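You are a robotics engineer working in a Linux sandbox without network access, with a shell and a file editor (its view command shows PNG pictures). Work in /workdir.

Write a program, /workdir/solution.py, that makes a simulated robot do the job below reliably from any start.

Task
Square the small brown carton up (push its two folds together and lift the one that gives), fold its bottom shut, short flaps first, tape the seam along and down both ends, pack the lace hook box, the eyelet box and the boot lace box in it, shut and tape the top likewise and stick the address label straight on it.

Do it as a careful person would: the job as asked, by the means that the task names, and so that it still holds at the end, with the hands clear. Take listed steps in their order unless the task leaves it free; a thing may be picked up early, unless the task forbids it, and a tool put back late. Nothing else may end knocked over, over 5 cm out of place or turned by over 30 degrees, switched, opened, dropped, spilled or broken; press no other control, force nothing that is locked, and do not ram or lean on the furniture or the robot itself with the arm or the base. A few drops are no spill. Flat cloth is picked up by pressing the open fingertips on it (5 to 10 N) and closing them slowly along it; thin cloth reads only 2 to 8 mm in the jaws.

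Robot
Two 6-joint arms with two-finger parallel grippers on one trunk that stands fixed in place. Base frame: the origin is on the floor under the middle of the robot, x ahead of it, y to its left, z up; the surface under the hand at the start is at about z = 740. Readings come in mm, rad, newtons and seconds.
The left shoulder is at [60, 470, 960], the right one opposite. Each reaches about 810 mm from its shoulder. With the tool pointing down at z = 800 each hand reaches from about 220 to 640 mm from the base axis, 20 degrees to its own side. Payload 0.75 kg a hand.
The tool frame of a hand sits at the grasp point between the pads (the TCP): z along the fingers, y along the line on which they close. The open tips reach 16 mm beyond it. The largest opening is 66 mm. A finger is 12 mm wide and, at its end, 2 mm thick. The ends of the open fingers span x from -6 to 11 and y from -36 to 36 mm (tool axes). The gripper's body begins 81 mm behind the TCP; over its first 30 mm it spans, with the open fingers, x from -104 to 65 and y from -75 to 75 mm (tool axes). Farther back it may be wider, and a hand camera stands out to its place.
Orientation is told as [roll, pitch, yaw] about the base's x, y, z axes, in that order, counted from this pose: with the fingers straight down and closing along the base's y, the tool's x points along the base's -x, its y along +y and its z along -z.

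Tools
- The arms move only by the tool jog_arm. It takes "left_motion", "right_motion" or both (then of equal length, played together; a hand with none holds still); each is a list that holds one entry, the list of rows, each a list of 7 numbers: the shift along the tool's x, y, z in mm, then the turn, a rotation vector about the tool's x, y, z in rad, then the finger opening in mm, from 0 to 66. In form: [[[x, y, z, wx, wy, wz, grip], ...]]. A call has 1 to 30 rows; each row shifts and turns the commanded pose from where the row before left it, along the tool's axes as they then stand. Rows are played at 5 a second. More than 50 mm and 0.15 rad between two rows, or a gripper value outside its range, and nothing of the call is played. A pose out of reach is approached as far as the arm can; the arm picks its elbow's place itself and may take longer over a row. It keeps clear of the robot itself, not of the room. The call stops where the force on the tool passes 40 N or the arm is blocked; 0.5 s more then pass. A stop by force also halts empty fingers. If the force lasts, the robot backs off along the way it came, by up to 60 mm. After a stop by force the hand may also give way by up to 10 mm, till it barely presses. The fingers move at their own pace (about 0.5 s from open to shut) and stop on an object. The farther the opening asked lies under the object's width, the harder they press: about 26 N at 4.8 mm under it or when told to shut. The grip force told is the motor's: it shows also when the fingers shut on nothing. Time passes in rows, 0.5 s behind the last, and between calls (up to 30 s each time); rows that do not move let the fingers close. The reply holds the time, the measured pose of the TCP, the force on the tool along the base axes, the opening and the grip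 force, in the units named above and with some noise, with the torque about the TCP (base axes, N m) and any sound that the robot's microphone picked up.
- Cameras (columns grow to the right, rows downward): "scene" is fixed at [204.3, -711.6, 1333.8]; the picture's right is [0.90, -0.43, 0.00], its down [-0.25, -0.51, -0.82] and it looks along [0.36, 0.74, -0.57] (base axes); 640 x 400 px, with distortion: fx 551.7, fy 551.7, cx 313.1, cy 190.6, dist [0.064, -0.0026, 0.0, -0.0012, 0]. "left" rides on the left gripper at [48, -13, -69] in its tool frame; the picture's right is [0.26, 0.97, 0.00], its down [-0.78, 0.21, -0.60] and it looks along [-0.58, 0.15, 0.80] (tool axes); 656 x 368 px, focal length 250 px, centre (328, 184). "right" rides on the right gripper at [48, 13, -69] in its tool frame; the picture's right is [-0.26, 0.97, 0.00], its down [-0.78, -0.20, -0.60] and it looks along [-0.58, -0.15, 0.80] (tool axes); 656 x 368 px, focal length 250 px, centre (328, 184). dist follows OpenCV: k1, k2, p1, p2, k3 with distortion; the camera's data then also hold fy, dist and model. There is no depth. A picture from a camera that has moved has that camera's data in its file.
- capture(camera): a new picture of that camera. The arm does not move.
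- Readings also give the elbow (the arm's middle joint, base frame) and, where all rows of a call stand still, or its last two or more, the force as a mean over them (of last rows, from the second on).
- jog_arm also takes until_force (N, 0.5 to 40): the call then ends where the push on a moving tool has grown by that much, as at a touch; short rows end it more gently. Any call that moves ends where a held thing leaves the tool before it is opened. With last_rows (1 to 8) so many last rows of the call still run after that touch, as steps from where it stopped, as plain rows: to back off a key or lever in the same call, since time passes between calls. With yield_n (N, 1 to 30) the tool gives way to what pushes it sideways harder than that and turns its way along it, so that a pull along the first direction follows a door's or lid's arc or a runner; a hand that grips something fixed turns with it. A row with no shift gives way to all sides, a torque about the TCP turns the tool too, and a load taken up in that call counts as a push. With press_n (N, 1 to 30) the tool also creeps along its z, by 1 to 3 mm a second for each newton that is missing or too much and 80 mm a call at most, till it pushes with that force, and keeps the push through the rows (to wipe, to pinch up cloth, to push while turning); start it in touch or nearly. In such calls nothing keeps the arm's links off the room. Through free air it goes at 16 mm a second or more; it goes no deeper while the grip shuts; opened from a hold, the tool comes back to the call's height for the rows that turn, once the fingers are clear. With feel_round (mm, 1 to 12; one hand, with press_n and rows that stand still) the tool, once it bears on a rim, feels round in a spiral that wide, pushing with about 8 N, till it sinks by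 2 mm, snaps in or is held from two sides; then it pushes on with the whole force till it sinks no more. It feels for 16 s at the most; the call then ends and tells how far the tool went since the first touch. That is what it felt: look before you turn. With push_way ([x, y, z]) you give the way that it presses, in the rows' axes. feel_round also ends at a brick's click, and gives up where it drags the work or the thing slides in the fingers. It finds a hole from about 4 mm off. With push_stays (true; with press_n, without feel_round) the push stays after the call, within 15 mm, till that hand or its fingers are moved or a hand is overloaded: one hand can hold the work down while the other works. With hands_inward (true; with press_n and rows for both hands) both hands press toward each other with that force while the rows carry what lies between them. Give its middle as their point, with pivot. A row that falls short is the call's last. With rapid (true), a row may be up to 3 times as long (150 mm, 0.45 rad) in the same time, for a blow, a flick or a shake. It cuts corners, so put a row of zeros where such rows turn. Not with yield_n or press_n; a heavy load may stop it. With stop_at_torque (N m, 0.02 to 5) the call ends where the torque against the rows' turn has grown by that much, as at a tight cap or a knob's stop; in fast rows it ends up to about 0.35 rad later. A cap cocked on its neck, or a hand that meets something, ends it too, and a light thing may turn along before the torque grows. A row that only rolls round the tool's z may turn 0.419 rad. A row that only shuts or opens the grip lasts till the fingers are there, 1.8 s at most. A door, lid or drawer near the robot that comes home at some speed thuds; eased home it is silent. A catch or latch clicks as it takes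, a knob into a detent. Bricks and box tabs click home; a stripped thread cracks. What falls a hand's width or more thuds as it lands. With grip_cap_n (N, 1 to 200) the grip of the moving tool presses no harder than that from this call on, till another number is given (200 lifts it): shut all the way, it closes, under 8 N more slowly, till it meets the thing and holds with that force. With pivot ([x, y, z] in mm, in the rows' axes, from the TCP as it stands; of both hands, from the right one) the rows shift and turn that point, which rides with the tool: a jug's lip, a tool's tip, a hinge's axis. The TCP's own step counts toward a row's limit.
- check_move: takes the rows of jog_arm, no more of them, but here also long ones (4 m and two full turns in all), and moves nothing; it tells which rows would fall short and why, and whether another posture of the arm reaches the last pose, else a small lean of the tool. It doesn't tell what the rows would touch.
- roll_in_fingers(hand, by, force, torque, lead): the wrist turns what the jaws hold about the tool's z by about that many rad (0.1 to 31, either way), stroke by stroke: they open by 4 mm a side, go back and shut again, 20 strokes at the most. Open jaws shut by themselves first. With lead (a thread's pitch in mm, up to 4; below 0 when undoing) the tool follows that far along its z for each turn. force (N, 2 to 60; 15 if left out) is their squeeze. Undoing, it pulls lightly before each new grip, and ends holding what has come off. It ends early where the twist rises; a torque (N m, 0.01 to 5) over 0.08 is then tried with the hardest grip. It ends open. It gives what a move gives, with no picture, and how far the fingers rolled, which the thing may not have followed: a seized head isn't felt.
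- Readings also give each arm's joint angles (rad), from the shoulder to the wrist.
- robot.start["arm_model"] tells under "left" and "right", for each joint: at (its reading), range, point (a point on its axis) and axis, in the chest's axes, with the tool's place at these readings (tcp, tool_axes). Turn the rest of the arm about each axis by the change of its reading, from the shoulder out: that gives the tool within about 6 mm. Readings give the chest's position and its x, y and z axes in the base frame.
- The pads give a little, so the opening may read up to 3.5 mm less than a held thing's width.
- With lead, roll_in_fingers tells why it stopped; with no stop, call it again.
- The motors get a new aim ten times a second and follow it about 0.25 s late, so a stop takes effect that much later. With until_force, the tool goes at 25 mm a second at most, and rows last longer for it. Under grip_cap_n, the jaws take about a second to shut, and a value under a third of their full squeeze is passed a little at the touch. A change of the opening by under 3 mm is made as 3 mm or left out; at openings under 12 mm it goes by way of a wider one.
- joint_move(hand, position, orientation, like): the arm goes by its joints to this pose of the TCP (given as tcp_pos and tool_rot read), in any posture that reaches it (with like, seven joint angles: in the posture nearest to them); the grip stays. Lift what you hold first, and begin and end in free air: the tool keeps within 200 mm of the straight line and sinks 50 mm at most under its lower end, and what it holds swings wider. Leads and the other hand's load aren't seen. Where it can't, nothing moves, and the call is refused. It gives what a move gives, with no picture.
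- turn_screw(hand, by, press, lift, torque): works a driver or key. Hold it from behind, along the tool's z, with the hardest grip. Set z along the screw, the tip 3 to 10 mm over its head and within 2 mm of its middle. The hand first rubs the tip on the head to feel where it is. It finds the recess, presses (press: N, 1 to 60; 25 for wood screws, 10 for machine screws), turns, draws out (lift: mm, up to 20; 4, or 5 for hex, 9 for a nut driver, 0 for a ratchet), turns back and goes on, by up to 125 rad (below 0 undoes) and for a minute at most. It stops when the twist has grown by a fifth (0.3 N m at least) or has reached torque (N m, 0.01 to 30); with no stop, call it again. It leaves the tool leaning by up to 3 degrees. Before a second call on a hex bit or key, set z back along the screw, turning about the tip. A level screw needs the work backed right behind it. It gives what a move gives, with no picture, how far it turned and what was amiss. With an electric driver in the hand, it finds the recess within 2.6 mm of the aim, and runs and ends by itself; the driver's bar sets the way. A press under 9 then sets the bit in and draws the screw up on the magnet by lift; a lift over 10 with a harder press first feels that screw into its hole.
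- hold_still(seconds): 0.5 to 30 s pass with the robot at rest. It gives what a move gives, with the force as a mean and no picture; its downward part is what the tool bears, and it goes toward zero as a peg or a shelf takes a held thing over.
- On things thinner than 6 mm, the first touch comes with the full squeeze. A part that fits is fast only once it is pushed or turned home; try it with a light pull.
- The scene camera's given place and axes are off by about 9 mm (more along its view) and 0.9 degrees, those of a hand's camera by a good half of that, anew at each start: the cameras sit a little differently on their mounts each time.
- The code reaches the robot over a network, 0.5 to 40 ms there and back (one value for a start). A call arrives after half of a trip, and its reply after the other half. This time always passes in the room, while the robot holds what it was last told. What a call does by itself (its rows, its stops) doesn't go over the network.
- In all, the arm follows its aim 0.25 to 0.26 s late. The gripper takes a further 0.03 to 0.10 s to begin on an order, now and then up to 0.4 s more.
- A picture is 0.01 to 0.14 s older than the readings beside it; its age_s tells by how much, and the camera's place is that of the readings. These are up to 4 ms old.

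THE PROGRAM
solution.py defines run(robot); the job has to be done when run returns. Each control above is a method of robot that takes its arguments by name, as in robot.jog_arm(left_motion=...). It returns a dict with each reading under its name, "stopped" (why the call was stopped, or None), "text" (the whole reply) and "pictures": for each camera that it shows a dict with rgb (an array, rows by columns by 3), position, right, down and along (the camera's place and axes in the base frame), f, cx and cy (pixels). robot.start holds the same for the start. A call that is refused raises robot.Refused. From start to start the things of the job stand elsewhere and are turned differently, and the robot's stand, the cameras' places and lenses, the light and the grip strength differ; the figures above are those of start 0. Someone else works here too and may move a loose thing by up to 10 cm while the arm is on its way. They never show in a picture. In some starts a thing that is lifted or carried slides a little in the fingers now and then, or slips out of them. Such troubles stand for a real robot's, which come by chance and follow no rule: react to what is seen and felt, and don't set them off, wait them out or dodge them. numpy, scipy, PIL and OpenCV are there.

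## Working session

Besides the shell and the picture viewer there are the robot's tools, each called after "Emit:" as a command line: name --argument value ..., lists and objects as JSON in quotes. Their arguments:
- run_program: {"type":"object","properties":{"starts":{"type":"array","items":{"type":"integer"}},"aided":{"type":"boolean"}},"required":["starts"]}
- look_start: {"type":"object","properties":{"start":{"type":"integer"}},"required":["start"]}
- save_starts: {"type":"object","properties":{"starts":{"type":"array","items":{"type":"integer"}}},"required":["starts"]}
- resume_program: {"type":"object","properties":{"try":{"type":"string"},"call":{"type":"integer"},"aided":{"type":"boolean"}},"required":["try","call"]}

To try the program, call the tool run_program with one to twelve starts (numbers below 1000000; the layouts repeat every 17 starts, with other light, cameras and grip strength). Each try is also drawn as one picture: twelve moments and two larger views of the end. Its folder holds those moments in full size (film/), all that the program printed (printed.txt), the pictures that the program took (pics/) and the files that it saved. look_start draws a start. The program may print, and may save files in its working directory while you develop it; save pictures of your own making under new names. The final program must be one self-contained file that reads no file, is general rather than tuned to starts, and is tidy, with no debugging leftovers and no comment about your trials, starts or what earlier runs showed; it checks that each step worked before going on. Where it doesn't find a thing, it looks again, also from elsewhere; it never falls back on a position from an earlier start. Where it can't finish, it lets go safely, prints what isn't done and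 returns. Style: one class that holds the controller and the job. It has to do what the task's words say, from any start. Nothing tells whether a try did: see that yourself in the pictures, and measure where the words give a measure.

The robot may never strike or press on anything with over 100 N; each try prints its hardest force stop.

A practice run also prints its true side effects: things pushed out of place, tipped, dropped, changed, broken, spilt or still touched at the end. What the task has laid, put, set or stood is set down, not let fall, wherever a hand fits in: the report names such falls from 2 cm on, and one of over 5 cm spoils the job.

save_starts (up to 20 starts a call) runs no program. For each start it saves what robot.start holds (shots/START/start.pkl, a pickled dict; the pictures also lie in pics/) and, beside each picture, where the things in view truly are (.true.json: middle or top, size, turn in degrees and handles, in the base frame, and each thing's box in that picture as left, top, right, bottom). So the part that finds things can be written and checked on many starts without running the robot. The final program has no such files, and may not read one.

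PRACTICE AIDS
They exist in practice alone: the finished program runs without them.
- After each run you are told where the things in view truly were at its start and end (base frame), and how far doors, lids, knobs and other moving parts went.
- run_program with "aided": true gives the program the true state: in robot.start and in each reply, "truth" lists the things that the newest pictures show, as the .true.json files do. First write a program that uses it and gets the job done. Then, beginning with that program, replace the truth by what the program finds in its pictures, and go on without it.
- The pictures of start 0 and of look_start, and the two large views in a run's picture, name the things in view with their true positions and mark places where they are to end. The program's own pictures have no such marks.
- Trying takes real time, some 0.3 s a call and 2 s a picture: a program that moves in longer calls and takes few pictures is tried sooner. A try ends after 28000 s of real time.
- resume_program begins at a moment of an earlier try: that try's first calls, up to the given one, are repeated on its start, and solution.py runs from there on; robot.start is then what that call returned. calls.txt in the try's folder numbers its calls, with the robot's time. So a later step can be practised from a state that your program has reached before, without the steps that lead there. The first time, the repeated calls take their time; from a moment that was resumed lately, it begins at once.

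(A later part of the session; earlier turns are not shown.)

```bash
cd /workdir; wc -l src/*.py; cat dev/j3.py; cat dev/b.sh
```

```text
  321 src/10_head.py
  335 src/20_motion.py
  212 src/30_vision.py
  132 src/40_survey.py
  259 src/50_square.py
  357 src/60_shut.py
  184 src/70_pack.py
   57 src/80_job.py
    4 src/90_run.py
 1861 total
STOP = os.environ.get('X', None) or open('/workdir/tmp/stop').read().strip()
NAMES = 'survey room square stand short crease1 shift1 tape1 turn shift2 pack0 pack1 pack2 crease2 tape2 label'.split()
def steps(s): return [(n, f) for n, (_, f) in zip(NAMES, s.steps())]
def key(r): return '%.1f_%.0f_%.0f' % (r['time'], r['left_tcp_pos'][0] * 10, r['right_tcp_pos'][1] * 10)
def job(s):
    S = steps(s); names = [n for n, _ in S]; first = 0
    if s.robot.start['time'] > 1:
        f = min(glob.glob('/workdir/tmp/ck/*.pkl'), key=lambda f: np.abs(np.array(os.path.basename(f).split('_')[:3], float) - np.array(key(s.robot.start).split('_'), float)) @ [1, 1, 1] - os.path.getmtime(f) * 1e-7)
        s.load(f); first = names.index(f[:-4].split('_')[-1]) + 1; s.log('LOADED', f)
    for name, fn in S[first:]:
        def step():
            s.stage = name; s.log('=====', name)
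            try: fn()
            except (RuntimeError, s.robot.Refused) as e:
                s.log('TROUBLE', name, e, '@' + '>'.join(f.name for f in traceback.extract_tb(e.__traceback__)[1:6] if f.name not in ('follow', 'play'))); s.dump(); raise
        if not s.attempt(name, step): s.log('GAVE UP', name); break
        s.wait(0.5); s.save('/workdir/tmp/ck/' + key(s.reply) + '_' + name); s.dump()
        if name == STOP: break
#!/bin/bash
# build a dev solution: src + harness + job file
cd /workdir; cat src/[1-8]*.py dev/harness.py "$@" > solution.py; python3 -c "import ast;ast.parse(open('solution.py').read())"
```

```bash
cd /workdir; cat src/10_head.py src/20_motion.py
```

```text
"""Square up, shut, tape, fill and label the small brown carton.

Lengths are in mm and forces in N. Joint angles are in rad, all other angles in degrees. A pose is a tuple
(position, axes) or (position, axes, force that the tool is to exert), in the base frame.
"""
from contextlib import contextmanager, suppress
from functools import partial
from itertools import product
from types import SimpleNamespace as Record

import cv2
import numpy as np
from scipy.ndimage import map_coordinates
from scipy.optimize import least_squares
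from scipy.spatial.transform import Rotation

X, Y, Z = np.eye(3)
UPRIGHT = np.c_[X, Z, -Y]
TABLE = 740.0

# The arms: shoulder, upper arm, forearm and hand, with six joints each.
SIDE = {'left': -1, 'right': 1}
UPPER_ARM, ELBOW_OFFSET, FOREARM, HAND = np.hypot(300, 60), np.arctan2(60, 300), 300.0, 200.0
JOINT_LOW = np.array([-3.054, -1.815, 0.035, -3.054, -1.8326, -3.054])
JOINT_HIGH = np.array([3.054, 1.2217, 3.1067, 3.054, 2.199, 3.054])
JOINT_STEP = np.array([0.08, 0.08, 0.08, 0.13, 0.13, 0.14])
STIFFNESS = np.array([280, 240, 350, 55, 120, 14.0])  # N m per rad
FRICTION = np.array([3.3, 9, 8, 4.4, 5, 3.4]) / 1000  # rad by which a moving joint trails
SAG = np.array([0, 2.8, 1.4, 8, 2.5, 0]) / 1000  # rad per N m of the arm's own weight
DOWN = np.diag([-1.0, 1, -1])
FINGERTIP = np.array([3, 0, 17.0])

# Spheres (x, y, z, radius) in tool axes that cover a finger and the rest of the hand.
FINGER_SPHERES = np.array([[3, 2, 12, 6], [2, 4, 0, 9], [1, 6, -15, 13], [0, 6, -32, 19], [0, 6, -52, 25]], float)
HAND_SPHERES = np.array([[0, y, -85, 21] for y in (-58, -30, 0, 30, 58)] + [
    [54, 12, -82, 16], [54, -12, -82, 16], [32, 0, -98, 19], [-55, 0, -118, 25], [-92, 8, -119, 29],
    [-92, -8, -119, 29], [-10, 0, -120, 35], [-10, 0, -157, 35]], float)

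# Places (middle, half size) that the arms keep out of: table, own base and mast, leaflet and wall.
ROOM = [((400, 0, TABLE - 200), (900, 1500, 200)), ((-40, 0, 650), (200, 900, 192)), ((-200, 0, 1200), (220, 200, 600)),
        ((820, -190, 900), (200, 230, 200)), ((920, 0, 1000), (200, 1500, 600))]

# Colours as (log red/green, log blue/green), counted from those of the green mat.
COLOURS = {'mat': [(0, 0)], 'card': [(0.42, -0.175)], 'white': [(0.21, 0.16)], 'red': [(1.15, 0.03)],
           'amber': [(0.54, -0.45), (0.66, -0.75)], 'yellow': [(0.44, -1.15), (0.42, -0.75)], 'green': [(-0.32, -0.36)],
           'blue': [(-0.12, 0.58)], 'cloth': [(0.85, -0.3)]}

# The carton's half length, half width and half height between its creases, its flaps and its card.
LONG, SHORT, HIGH, FLAP, CARD = 100.0, 70.0, 50.5, 70.0, 3.5
GOODS = {'lace hook box': ('blue', (80, 50, 35)), 'eyelet box': ('yellow', (70, 50, 32)),
         'boot lace box': ('green', (115, 44, 30))}
# Where the carton is best worked on (x, y, yaw), and how far it may be placed off that.
FOLDING_SPOT, BOTTOM_SPOT, TOP_SPOT, TURNED_YAW = (350, -185, 92), (369, -180, 35), (364, -180, 53), 25
SHIFTS = sorted((np.hypot(x, y) / 12 + abs(yaw) / 4, (x, y, yaw))
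                for x, y, yaw in product(range(-120, 121, 10), range(-120, 121, 10), (0, 4, -4, 8, -8)))
RIGHTMOST_SPOT, BOARD_SHIFT = (370, -200, 43), 38
BOARD, LABEL, FEEDER = (140, 250, 9), (114, 76, 0.4), (118, 120, 75)

# Where the goods go in the carton (see by_carton), their lean on the way in, and the grasp's dip and offset.
STOWAGE = {'lace hook box': Record(along=-32, across=17, depth=94.5, lean=10, grasp=(66, 20)),
           'eyelet box': Record(along=33, across=19, depth=94.5, lean=-10, grasp=(66, 18)),
           'boot lace box': Record(along=0, across=0, depth=60.5, lean=0, grasp=(76, 22))}
PASSING_GRASPS = [(heading, dip, beyond, depth) for dip, beyond, depth in ((70, 0, 2), (55, 0, 2), (45, -15, 4), (36, -22, 6))
                  for heading in (0, 180)]
LABEL_GRASPS = list(product((40, 30, 48, 0, 15), (20, 28), (90, -90)))

# How each hand folds a flap: which one, the hand's dip at first and at last, its rolls, and how far aside it is.
SHORT_PUSHERS = {'right': (3, (35, 42), (180, 0), 0), 'left': (1, (35, 42), (0, 180), 0)}
LONG_PUSHERS = {'right': (0, (45, 55), (180, 0), 10), 'left': (2, (38, 36), (0,), 35)}

# How a short flap is creased: the opening, and the leading fingertip's place inside and above the flap's crease.
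CREASING = [(12, -34, 53), (21, 4, 56), (36, 26, 49), (51, 42, 35), (66, 52, 17), (66, 53, -31)]

# Ways to set the hands at the lying carton, in order of liking.
STOPS = [*product((0, 15, -15, 30, -30), (46, 50, 54), (90, -90)), (45, 46, -90), (-45, 46, 90)]
ROLLS = [(90,), (-90,)]
CLAMP_ROLLS = 0, -12, -24, 30, 55
RAISINGS = [(heading, dip, early) for heading, dip in product((0, 20, -20, 35), (12, 20, 27)) for early in (0.3, 0.8)]

# The tape gun in its own axes: x from handle to nose, z along the axle of the roll.
GUN_ROLL, GUN_ROLLER, GUN_GRIP = np.array([33.5, 7, 0]), np.array([141.5, -50.5, 0]), np.array([-77, -17.5, -3])
GUN_WEIGHT, GUN_DROOP = 4.9, 7.1
GUN_PUSH, GUN_TWIST = 8, 7  # a firm push of the roller on a wall, and how far that twists the gun in the fingers
FAR_STARTS = (78, -45), (75, -45), (72, -45), (69, -36)  # the gun's pitch, and the roller's height from the top
NEAR_PITCHES = 38, 40, 41.5
WALL = LONG + CARD + 12  # from the carton's middle to the roller's axle, with the roller on an end wall


# ---------------------------------------------------------------------------------------------------- geometry

def unit(v):
    return np.asarray(v, float) / np.linalg.norm(v)


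def level(azimuth):
    """The level direction at this angle from x."""
    return np.array([np.cos(np.radians(azimuth)), np.sin(np.radians(azimuth)), 0])


def bearing(v):
    return np.degrees(np.arctan2(v[1], v[0]))


def wrap(angle, period=360):
    return (angle + period / 2) % period - period / 2


def blend(a, b, angle):
    """The direction a, turned by the angle toward b."""
    return a * np.cos(np.radians(angle)) + b * np.sin(np.radians(angle))


def spin(axis, rad):
    """Rotations about base axis 0, 1 or 2, for one angle or an array of them."""
    i, j = (axis + 1) % 3, (axis + 2) % 3
    m = np.zeros(np.shape(rad) + (3, 3))
    m[..., axis, axis] = 1
    m[..., i, i] = m[..., j, j] = np.cos(rad)
    m[..., j, i], m[..., i, j] = np.sin(rad), -np.sin(rad)
    return m


def turn(vector):
    """The rotation with this rotation vector."""
    return Rotation.from_rotvec(np.radians(vector)).as_matrix()


def yawed(angle):
    return spin(2, np.radians(angle))


def rotvec(axes):
    return Rotation.from_matrix(axes).as_rotvec()


def frame(z, x):
    """Tool axes with this z, and with x as near to the given direction as can be."""
    y = unit(np.cross(z, x))
    return np.c_[np.cross(y, unit(z)), y, unit(z)]


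def pointing(azimuth, dip, roll=0):
    """Tool axes that point this way and this far under level; at roll 0 the hand's camera is underneath."""
    return yawed(azimuth) @ spin(1, np.radians(dip - 90)) @ DOWN @ yawed(roll)


def tip_at(point, axes, tip=FINGERTIP):
    """The pose that puts a point of the tool at a point of the room."""
    return point - axes @ tip, axes


def shifted(pose, by):
    return (pose[0] + by, *pose[1:])


def relative(place, pose):
    """A pose, told in the axes of a place."""
    return place[1].T @ (pose[0] - place[0]), place[1].T @ pose[1]


def absolute(place, pose):
    """A pose that is told in the axes of a place, told in the base frame."""
    return place[0] + place[1] @ pose[0], place[1] @ pose[1]


def between(a, b, step=25, twist=7):
    """Poses on the straight way from a to b, without a."""
    w = rotvec(b[1] @ a[1].T)
    n = int(max(np.linalg.norm(b[0] - a[0]) / step, np.degrees(np.linalg.norm(w)) / twist)) + 1
    return divide(a, b, n)


def divide(a, b, n):
    t = np.arange(1, n + 1)[:, None] / n
    return list(zip(a[0] + (b[0] - a[0]) * t, Rotation.from_rotvec(rotvec(b[1] @ a[1].T) * t).as_matrix() @ a[1]))


# -------------------------------------------------------------------------------------------------- kinematics

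def other(hand):
    return 'left' if hand == 'right' else 'right'


def shoulder(hand):
    return np.array([60, -470.0 * SIDE[hand], 960])


def chain(hand, q):
    """Where the links are at joint angles q (one set or many)."""
    s, q = SIDE[hand], np.asarray(q).T
    waist = spin(2, s * q[0])
    fore = waist @ spin(1, q[1] + q[2])
    rolled = fore @ spin(2, s * q[3])
    axes = rolled @ spin(1, q[4]) @ spin(2, s * q[5])
    elbow = shoulder(hand) + UPPER_ARM * (waist @ spin(1, q[1] + ELBOW_OFFSET))[..., 2]
    wrist = elbow + FOREARM * fore[..., 2]
    hinges = [s * waist[..., 2], waist[..., 1], waist[..., 1], s * fore[..., 2], rolled[..., 1], s * axes[..., 2]]
    return Record(tcp=wrist + HAND * axes[..., 2], axes=axes, elbow=elbow, wrist=wrist, hinges=np.array(hinges))


def forward(hand, q):
    links = chain(hand, q)
    return links.tcp, links.axes


def jacobian(hand, q, point=None):
    """How each joint shifts a point that rides on the tool, and turns the tool."""
    links = chain(hand, q)
    pivots = np.array([shoulder(hand)] * 2 + [links.elbow] + [links.wrist] * 3)
    return np.c_[np.cross(links.hinges, (links.tcp if point is None else point) - pivots), links.hinges].T


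def inverse(hand, poses, bend):
    """Joint angles along the poses, with the wrist bent to this side (1 or -1); NaN where they are too far."""
    s, axes = SIDE[hand], np.array([pose[1] for pose in poses])
    d = np.array([pose[0] for pose in poses]) - HAND * axes[..., 2] - shoulder(hand)
    cosine = ((d ** 2).sum(1) - UPPER_ARM ** 2 - FOREARM ** 2) / (2 * UPPER_ARM * FOREARM)
    elbow = np.arccos(np.where(np.abs(cosine) <= 1, cosine, np.nan))
    waist = np.arctan2(d[:, 1], d[:, 0])
    upper = (np.arctan2(np.hypot(d[:, 0], d[:, 1]), d[:, 2])
             - np.arctan2(FOREARM * np.sin(elbow), UPPER_ARM + FOREARM * np.cos(elbow)))
    m = (spin(2, waist) @ spin(1, upper + elbow)).transpose(0, 2, 1) @ axes
    first = np.unwrap(np.arctan2(bend * m[:, 1, 2], bend * m[:, 0, 2]))
    last = np.unwrap(np.arctan2(bend * m[:, 2, 1], -bend * m[:, 2, 0]))
    return np.c_[s * waist, upper - ELBOW_OFFSET, elbow + ELBOW_OFFSET, s * first,
                 bend * np.arccos(np.clip(m[:, 2, 2], -1, 1)), s * last]


def joint_line(a, b):
    """Small joint steps from a to b."""
    return np.linspace(a, b, int(np.abs((b - a) / JOINT_STEP).max()) + 2)[1:]


def give(hand, q, sense, loads):
    """How far beyond q to aim the soft joints, for friction in this sense, weight, and loads (point, force)."""
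    links = chain(hand, q)

    def torque(point, force):
        return jacobian(hand, q, point)[:3].T @ force / 1000

    weight = torque(links.wrist + links.axes @ [-15, 0, 90], 9 * Z)
    weight[:3] += torque((links.elbow + links.wrist) / 2, 9 * Z)[:3]
    weight[:2] += torque((links.elbow + shoulder(hand)) / 2, 8 * Z)[:2]
    friction = FRICTION + [0, 0.0013 * abs(weight[1]), 0, 0, 0, 0]
    load = sum(torque(links.tcp + links.axes @ point, force) for point, force in loads)
    return sense * friction + weight * SAG + load / STIFFNESS


# ------------------------------------------------------------------------- shapes: lists of convex sets of points

CORNERS = np.array(list(product((0, 1), repeat=3)), float)


def brick(low, high):
    return low + CORNERS * np.subtract(high, low)


def block(size, shift=0):
    """A box that stands on the origin, or this far along x from it."""
    return brick((shift - size[0] / 2, -size[1] / 2, 0), (shift + size[0] / 2, size[1] / 2, size[2]))


def drum(middle, radius, low, high):
    return np.array([middle + radius * level(a) + Z * z for a in range(0, 360, 15) for z in (low, high)])


def placed(parts, origin, axes):
    return [origin + part @ axes.T for part in parts]


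def dots(parts):
    """Points spread over the edges and faces of the parts."""
    points = np.vstack([(part[:, None] * t + part * (1 - t)).reshape(-1, 3) for part in parts for t in (0.25, 0.5)])
    return points[np.unique(np.round(points / 12) @ [1e6, 1e3, 1], return_index=True)[1]]


def gaps(points, boxes):
    """The distance from each point to the nearest box (middles, half sizes, axes); below 0 inside one."""
    middles, halves, axes = boxes
    beyond = np.abs(points[..., None, :, :] @ axes - middles[:, None] @ axes) - halves[:, None]
    return (np.linalg.norm(np.maximum(beyond, 0), axis=-1) + np.minimum(beyond.max(-1), 0)).min(-2)


def tube(skew, upper, lower):
    """The carton about its middle, long sides along x; flaps are listed from the -y side, anticlockwise."""
    corners = [X * LONG * a + level(skew) * SHORT * b for a, b in ((-1, -1), (1, -1), (1, 1), (-1, 1), (-1, -1))]
    parts = []
    for i, (a, b) in enumerate(zip(corners, corners[1:])):
        along, high = unit(b - a), HIGH - CARD * (i % 2)
        out = np.cross(along, Z)
        parts.append(a - Z * high + CORNERS @ [b - a, out * CARD, Z * 2 * high])
        for up, angle in ((Z, min(upper[i], 90)), (-Z, lower[i])):
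            edges = [b - a - 3 * along, blend(up, -out, angle) * FLAP, blend(out, up, angle) * CARD]
            parts.append(a + 1.5 * along + up * high + CORNERS @ edges)
    return parts


def lying_carton(at):
    """at: x, y and yaw of the wall on the table, and the angle to which the carton is open."""
    angle = np.clip(at[3], 0, 135)
    middle = np.r_[at[:2], TABLE + CARD] + blend(level(at[2]), Z, angle) * SHORT
    return placed(tube(angle, [0] * 4, [0] * 4), middle, yawed(at[2]) @ UPRIGHT)


def upturned_carton(at):
    """at: x, y, yaw, the angle of the corners, and the angles of the four flaps on top; it stands on the others."""
    return placed(tube(at[3], at[4:8], [0] * 4), np.r_[at[:2], TABLE + FLAP + HIGH], yawed(at[2]))


def upright_carton(at):
    return placed(tube(at[3], at[4:8], [90] * 4), np.r_[at[:2], TABLE + CARD + HIGH - 1], yawed(at[2]))


def resting(parts):
    """The shape of a rigid thing that stands level; at: x, y, yaw, z."""
    return lambda at: placed(parts, np.r_[at[:2], at[3]], yawed(at[2]))


GUN_GRASP = GUN_GRIP, pointing(0, 35 - GUN_DROOP)
GUN_BODY = [brick((-153.5, -27.5, -16), (-26, -10, 14)), drum(GUN_ROLL, 52.5, -24, 24),
            brick((-40, -63, -29), (153, 0, 27))]


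class Slipped(RuntimeError):
    """What the fingers held has left them."""


class CartonPacker:
    """The controller of both arms, the cameras, and the job."""

    def __init__(self, robot):
        self.robot, self.reply, self.heard = robot, robot.start, ''
        self.random = np.random.default_rng(0)
        self.things, self.mat_colour, self.nominal = {}, {}, {}
        self.gun_home, self.caught, self.torn = None, False, False
        self.mount = {camera: np.zeros(6) for camera in ('scene', *SIDE)}
        self.arm = {hand: Record(offset=np.zeros(6), grip=66.0, tip=FINGERTIP, held=None, loads=[],
                                 spheres=np.zeros((0, 4))) for hand in SIDE}
        for hand in SIDE:
            self.resync(hand)
< truncated lines 341-389 >
...elf, hand, q):
        """Take q as the arm's goal, and give the joint angles to command for it."""
        arm = self.arm[hand]
        arm.sense, arm.goal = np.clip(arm.sense + (q - arm.goal) / 0.004, -1, 1), q
        return q - arm.offset + arm.bias + give(hand, q, arm.sense, [(arm.tip, arm.push)] + arm.loads)

    def anchor(self, hand, q):
        """Go to q by an absolute move, after which the commanded pose is known exactly."""
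        arm = self.arm[hand]
        arm.bias = np.zeros(6)
        command = self.order(hand, q)
        arm.command, arm.adrift = forward(hand, command), False
        try:
            self.call('joint_move', hand=hand, position=arm.command[0].tolist(), like=np.insert(command, 2, 0).tolist(),
                      orientation=Rotation.from_matrix(arm.command[1] @ DOWN).as_euler('xyz').tolist())
        except self.robot.Refused:
            return self.resync(hand)
        self.heed([hand])

    def heed(self, hands):
        """Break off if the last move of these hands did not run to its end."""
        stopped, text = self.reply['stopped'], self.reply['text']
        if stopped or 'out of reach' in text:
            for hand in SIDE if 'measured one' in text else hands:
                self.resync(hand)
            cause = stopped or 'out of reach'
            raise (Slipped if 'left the tool' in cause else RuntimeError)(f'the move was stopped ({cause})')

    def follow(self, paths, pushes=None):
        """Play equally long joint paths, with the force that each tool is to exert at each step."""
        rows = {hand: [] for hand in paths}
        for i in range(len(next(iter(paths.values())))):
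            ends = {}
            for hand, path in paths.items():
                if pushes:
                    self.arm[hand].push = pushes[hand][i]
                ends[hand] = forward(hand, self.order(hand, path[i]))
            count = max(len(between(self.arm[hand].command, end, 48, 8.3)) for hand, end in ends.items())
            for hand, end in ends.items():
                arm = self.arm[hand]
                for p, axes in divide(arm.command, end, count):
                    back = arm.command[1].T
                    rows[hand].append(np.r_[back @ (p - arm.command[0]), rotvec(back @ axes), arm.grip].tolist())
                    arm.command = p, axes
        for first in range(0, len(rows[hand]), 30):
            self.call('jog_arm', **{hand + '_motion': [rows[hand][first:first + 30]] for hand in rows})
            self.heed(rows)

    def play(self, **poses):
        """Pass through equally long lists of poses."""
        paths = {}
        for hand, way in poses.items():
            now = self.arm[hand].goal
            paths[hand] = path = inverse(hand, way, np.sign(now[4]))
            if not (self.reserve(hand, path).min() > 0 and np.abs(np.diff([now, *path], axis=0)).max() < 0.9):
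                raise RuntimeError(f'the {hand} arm cannot reach its place')
        self.follow(paths, {hand: [pose[2] if len(pose) > 2 else np.zeros(3) for pose in way]
                            for hand, way in poses.items()})

    def move(self, step=25, rows=1, **targets):
        """Go straight to the poses, by at most this step a row, and change the push evenly on the way."""
        count = max(rows, *(len(between(self.aim(hand), pose, step)) for hand, pose in targets.items()))
        ways = {}
        for hand, pose in targets.items():
            pushes = np.linspace(self.arm[hand].push, pose[2] if len(pose) > 2 else np.zeros(3), count + 1)[1:]
            ways[hand] = [(*at, push) for at, push in zip(divide(self.aim(hand), pose, count), pushes)]
        self.play(**ways)

    def nudge(self, hand, by, step=25):
        self.move(step, **{hand: shifted(self.aim(hand), by)})

    def settle(self, *hands, within=1.5):
        """In free air: trim the command till the joints are at their goal."""
        for _ in range(3):
            errors = {hand: self.arm[hand].goal - self.joints(hand) for hand in hands}
            off = [hand for hand in hands if np.linalg.norm(self.miss(hand)) > within or np.abs(errors[hand]).max() > 0.012]
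            if not off:
                return
            for hand in off:
                arm, error = self.arm[hand], errors[hand]
                large = np.abs(error) > within / 1000
                arm.bias = np.clip(arm.bias + 0.8 * error * large, -0.05, 0.05)
                arm.sense = np.where(large, arm.sense + 0.7 * (np.sign(error) - arm.sense), arm.sense)
            self.follow({hand: [self.arm[hand].goal] for hand in off})

    def set_down(self, hand, rest, above=20):
        """From this far above a pose, lower the hand till its load stands, or a little below the pose."""
        self.move(15, **{hand: shifted(rest, above * Z)})
        self.settle(hand)
        for height in range(above - 8, -6, -4):
            self.move(4, **{hand: shifted(rest, height * Z)})
            if self.miss(hand)[2] > 5:
                return self.move(4, **{hand: shifted(rest, (height + 3) * Z)})

    def fingers(self, hand, opening):
        """Open or shut the fingers, and give the width at which they end."""
        self.arm[hand].grip = float(opening)
        with suppress(Slipped):
            self.follow({hand: [self.arm[hand].goal] * 7})
        return self.width(hand)

    def wait(self, seconds):
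        return self.call('hold_still', seconds=seconds)

    # ------------------------------------------------------------------------------------------------ planning

    def spheres(self, hand, path, opening):
        """Middles and radii of spheres that cover the arm (the first ten), its hand and its load along a path."""
        links = chain(hand, path)
        finger = FINGER_SPHERES + [0, opening / 2, 0, 0]
        local = np.vstack([finger, finger * [1, -1, 1, 1], HAND_SPHERES, self.arm[hand].spheres])
        upper = [shoulder(hand) + (links.elbow - shoulder(hand)) * t for t in (0, 0.33, 0.66, 1)]
        fore = [links.elbow + (links.wrist - links.elbow) * t for t in (0.2, 0.4, 0.55, 0.7, 0.85, 1)]
        carried = links.tcp[:, None] + local[:, :3] @ links.axes.transpose(0, 2, 1)
        return np.concatenate([np.stack(upper + fore, 1), carried], 1), np.r_[62, [42] * 3, [35] * 6, local[:, 3]]

    def obstacles(self, ignore=()):
        """Upright boxes (middles, half sizes, axes) round the room's fixtures and the parts of all known things."""
        boxes = [(middle, half, np.eye(3)) for middle, half in ROOM['table' in ignore:]]
        for name, thing in self.things.items():
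            if name not in ignore:
                axes = yawed(thing.at[2])
                for part in (thing.bulk or thing.shape)(thing.at):
                    low, high = (part @ axes).min(0), (part @ axes).max(0)
                    boxes.append((axes @ (low + high) / 2, (high - low) / 2, axes))
        arms = {hand: self.spheres(hand, arm.goal[None], arm.grip) for hand, arm in self.arm.items()
                if hand not in ignore}
        return Record(boxes=[np.array(column) for column in zip(*boxes)], arms=arms)

    def reserve(self, hand, path):
        """At each step of a path, by how much the joint that is nearest to a limit could still turn."""
        readings = path - self.arm[hand].offset
        return np.minimum(readings - JOINT_LOW, JOINT_HIGH - readings).min(1)

    def room(self, hand, path, obstacles, opening=None):
        """The clearance at each step of a joint path; nearness to a joint's limit counts as want of room."""
        points, radii = self.spheres(hand, path, self.arm[hand].grip if opening is None else opening)
        rooms = [(gaps(points[:, 2:], obstacles.boxes) - radii[2:]).min(1)]

        def apart(a, a_radii, b, b_radii):
            return (np.linalg.norm(a[:, :, None] - b[:, None], axis=3) - a_radii[:, None] - b_radii).min((1, 2))

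        rooms += [apart(points, radii, *arm) for name, arm in obstacles.arms.items() if name != hand]
        rooms.append(apart(points[:, 10:], radii[10:], points[:, :7], radii[:7]))
        rooms.append(300 * self.reserve(hand, path) - 8)
        stretch = np.linalg.norm(points[:, 9] - shoulder(hand), axis=1)
        rooms += [stretch - 125, 2 * (602 - stretch)]
        return np.nan_to_num(np.min(rooms, 0), nan=-1000)

    def leeway(self, parts, *ignore, fixtures=True):
        """How far the parts keep from all things but those named, the room's fixtures and the table's edge."""
        points, boxes = dots(parts), self.obstacles((*ignore, *SIDE)).boxes
        room = gaps(points, [column[1 if fixtures else len(ROOM):] for column in boxes]).min()
        return min(room, points[:, 0].min() - 185) if fixtures else room

    @contextmanager
    def supposing(self, name, at):
        """Plan as if a thing were at another place."""
        thing = self.things[name]
        before, thing.at = thing.at, at
        try:
            yield
        finally:
            thing.at = before

    def choose(self, hand, options, ignore=(), opening=None, enough=12):
        """Of (choice, poses) in order of liking, the first that has room all along, else the roomiest.

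        Gives the choice, the joint angles for its first pose, and its least room.
        """
        obstacles, best = self.obstacles(ignore), Record(room=-np.inf, choice=None)
        for choice, poses in options:
            way = poses[:1] + [pose for a, b in zip(poses, poses[1:]) for pose in between(a, b)]
            paths = [inverse(hand, way, bend) for bend in (1, -1)]
            for path in sorted(paths, key=lambda path: np.abs(path[:, [3, 5]]).max(0).sum()):
                if self.reserve(hand, path).min() > 0:
                    room = min(self.room(hand, path, obstacles, opening).min(), 200 * np.abs(path[:, 4]).min() - 25)
                    if room > best.room + 2:
                        best = Record(choice=choice, start=path[0], end=path[-1], room=room)
                    if best.room >= enough:
                        return best
        return best

    def prepare(self, hand, options, ignore=(), opening=None, enough=12):
        """Choose among the options and go to the first pose of the chosen one."""
        best = self.choose(hand, options, ignore, opening, enough)
        if best.room < -3:
            raise RuntimeError(f'there is no room for the {hand} hand')
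        self.travel(hand, best.start, opening)
        return best.choice

    def route(self, hand, goal, opening, first=0, margin=18):
        """A joint path to the goal that keeps clear of everything: straight, or by way of random detours."""
        start, obstacles = self.arm[hand].goal, self.obstacles()
        ends = self.room(hand, np.array([start, goal]), obstacles, opening)
        found = []
        for attempt in range(first, 900):
            if found and (attempt == 1 or attempt > 60):
                break
            vias = self.detour(hand, start, goal, attempt)
            path = np.vstack([joint_line(a, b) for a, b in zip([start] + vias, vias + [goal])])
            if (found and len(path) >= len(found[-1])) or (first and not vias):
                continue
            steps = np.arange(len(path))
            need = np.minimum(margin - attempt / 70, np.minimum(ends[0] + steps, ends[1] + steps[::-1]) - 1)
            if (self.room(hand, path, obstacles, opening) >= need).all():
                found.append(path)
        if not found:
            raise RuntimeError(f'there is no free way for the {hand} arm')
        return found[-1]

    def detour(self, hand, start, goal, attempt):
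        """Via points for a route: none at first, then above its ends and off its middle, ever farther."""
        if attempt == 0:
            return []
        scale, vias = min(1.0, 0.3 + attempt / 200), []
        for q in (start, goal):
            lift = (Z + self.random.normal(0, 0.4, 3)) * self.random.uniform(0, 220) * scale
            vias.append(inverse(hand, [shifted(forward(hand, q), lift)], np.sign(q[4]))[0])
        middle = (vias[0] + vias[1]) / 2 + scale * self.random.normal([0, -0.3, 0, 0, 0, 0], [0.3, 0.4, 0.4, 1, 1, 1])
        return [via for via in (vias[0], middle, vias[1]) if self.random.random() < 0.6 and np.isfinite(via).all()]

    def travel(self, hand, goal, opening=None):
        """Go to these joint angles round all that is in the way, and set the fingers meanwhile."""
        arm = self.arm[hand]
        for attempt in range(4):
            path = self.route(hand, goal, max(arm.grip, opening or 0), attempt)
            arm.bias, arm.push = np.zeros(6), np.zeros(3)
            try:
                if arm.adrift and self.room(hand, arm.goal[None], self.obstacles())[0] > 15:
                    self.anchor(hand, path[0])
                arm.grip = arm.grip if opening is None else float(opening)
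                self.sweep(hand, np.vstack([path, goal]))
            except RuntimeError as trouble:
                if 'out of reach' not in str(trouble):
                    raise
            if np.abs(self.joints(hand) - goal).max() < 0.2 and not (attempt == 0 and arm.adrift):
                return
            self.resync(hand)
        raise RuntimeError(f'the {hand} arm did not get to its place')

    def sweep(self, hand, path):
        """Follow a joint path; where the wrist is nearly straight, rows are ambiguous, so go by the joints there."""
        straight = np.abs(np.r_[self.arm[hand].goal[4], path[:, 4]] - self.arm[hand].offset[4]) < 0.25
        straight = straight[1:] | straight[:-1]
        for part in np.split(np.arange(len(path)), np.flatnonzero(np.diff(straight)) + 1):
            if straight[part[0]]:
                for i in part[::-5][::-1]:
                    self.anchor(hand, path[i])
            else:
                self.follow({hand: path[part]})

    def withdraw(self, hand, distance=110):
        """Draw the hand away from what it is at, by the roomiest straight way."""
        pose, obstacles, bend = self.aim(hand), self.obstacles(), np.sign(self.arm[hand].goal[4])
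        ways = [divide(pose, shifted(pose, distance * unit(up * Z - back * pose[1][:, 2])), 6)
                for up, back in ((1, 0), (1, 1), (0, 1))]
        rooms = [np.minimum(self.room(hand, inverse(hand, way, bend), obstacles), 20).sum() for way in ways]
        self.play(**{hand: ways[np.argmax(rooms)]})

    def park(self, hand):
        """Take a hand out of the way, high up on its own side and out of the scene camera's line of sight."""
        spots = np.array([[waist, lean, elbow, 0, 1.2, 0] for waist in (0, -0.4, -0.8)
                          for lean, elbow in ((-0.45, 1.9), (-1.0, 2.4))])
        sight = np.linspace(self.nominal['scene'][0], (400, -150, 820), 20)
        off_sight = np.linalg.norm(self.spheres(hand, spots, 66)[0][:, 3:, None] - sight, axis=3).min((1, 2))
        merit = np.minimum(off_sight, 170) + 10 * np.minimum(self.room(hand, spots, self.obstacles()), 30)
        self.travel(hand, spots[merit.argmax()])
```

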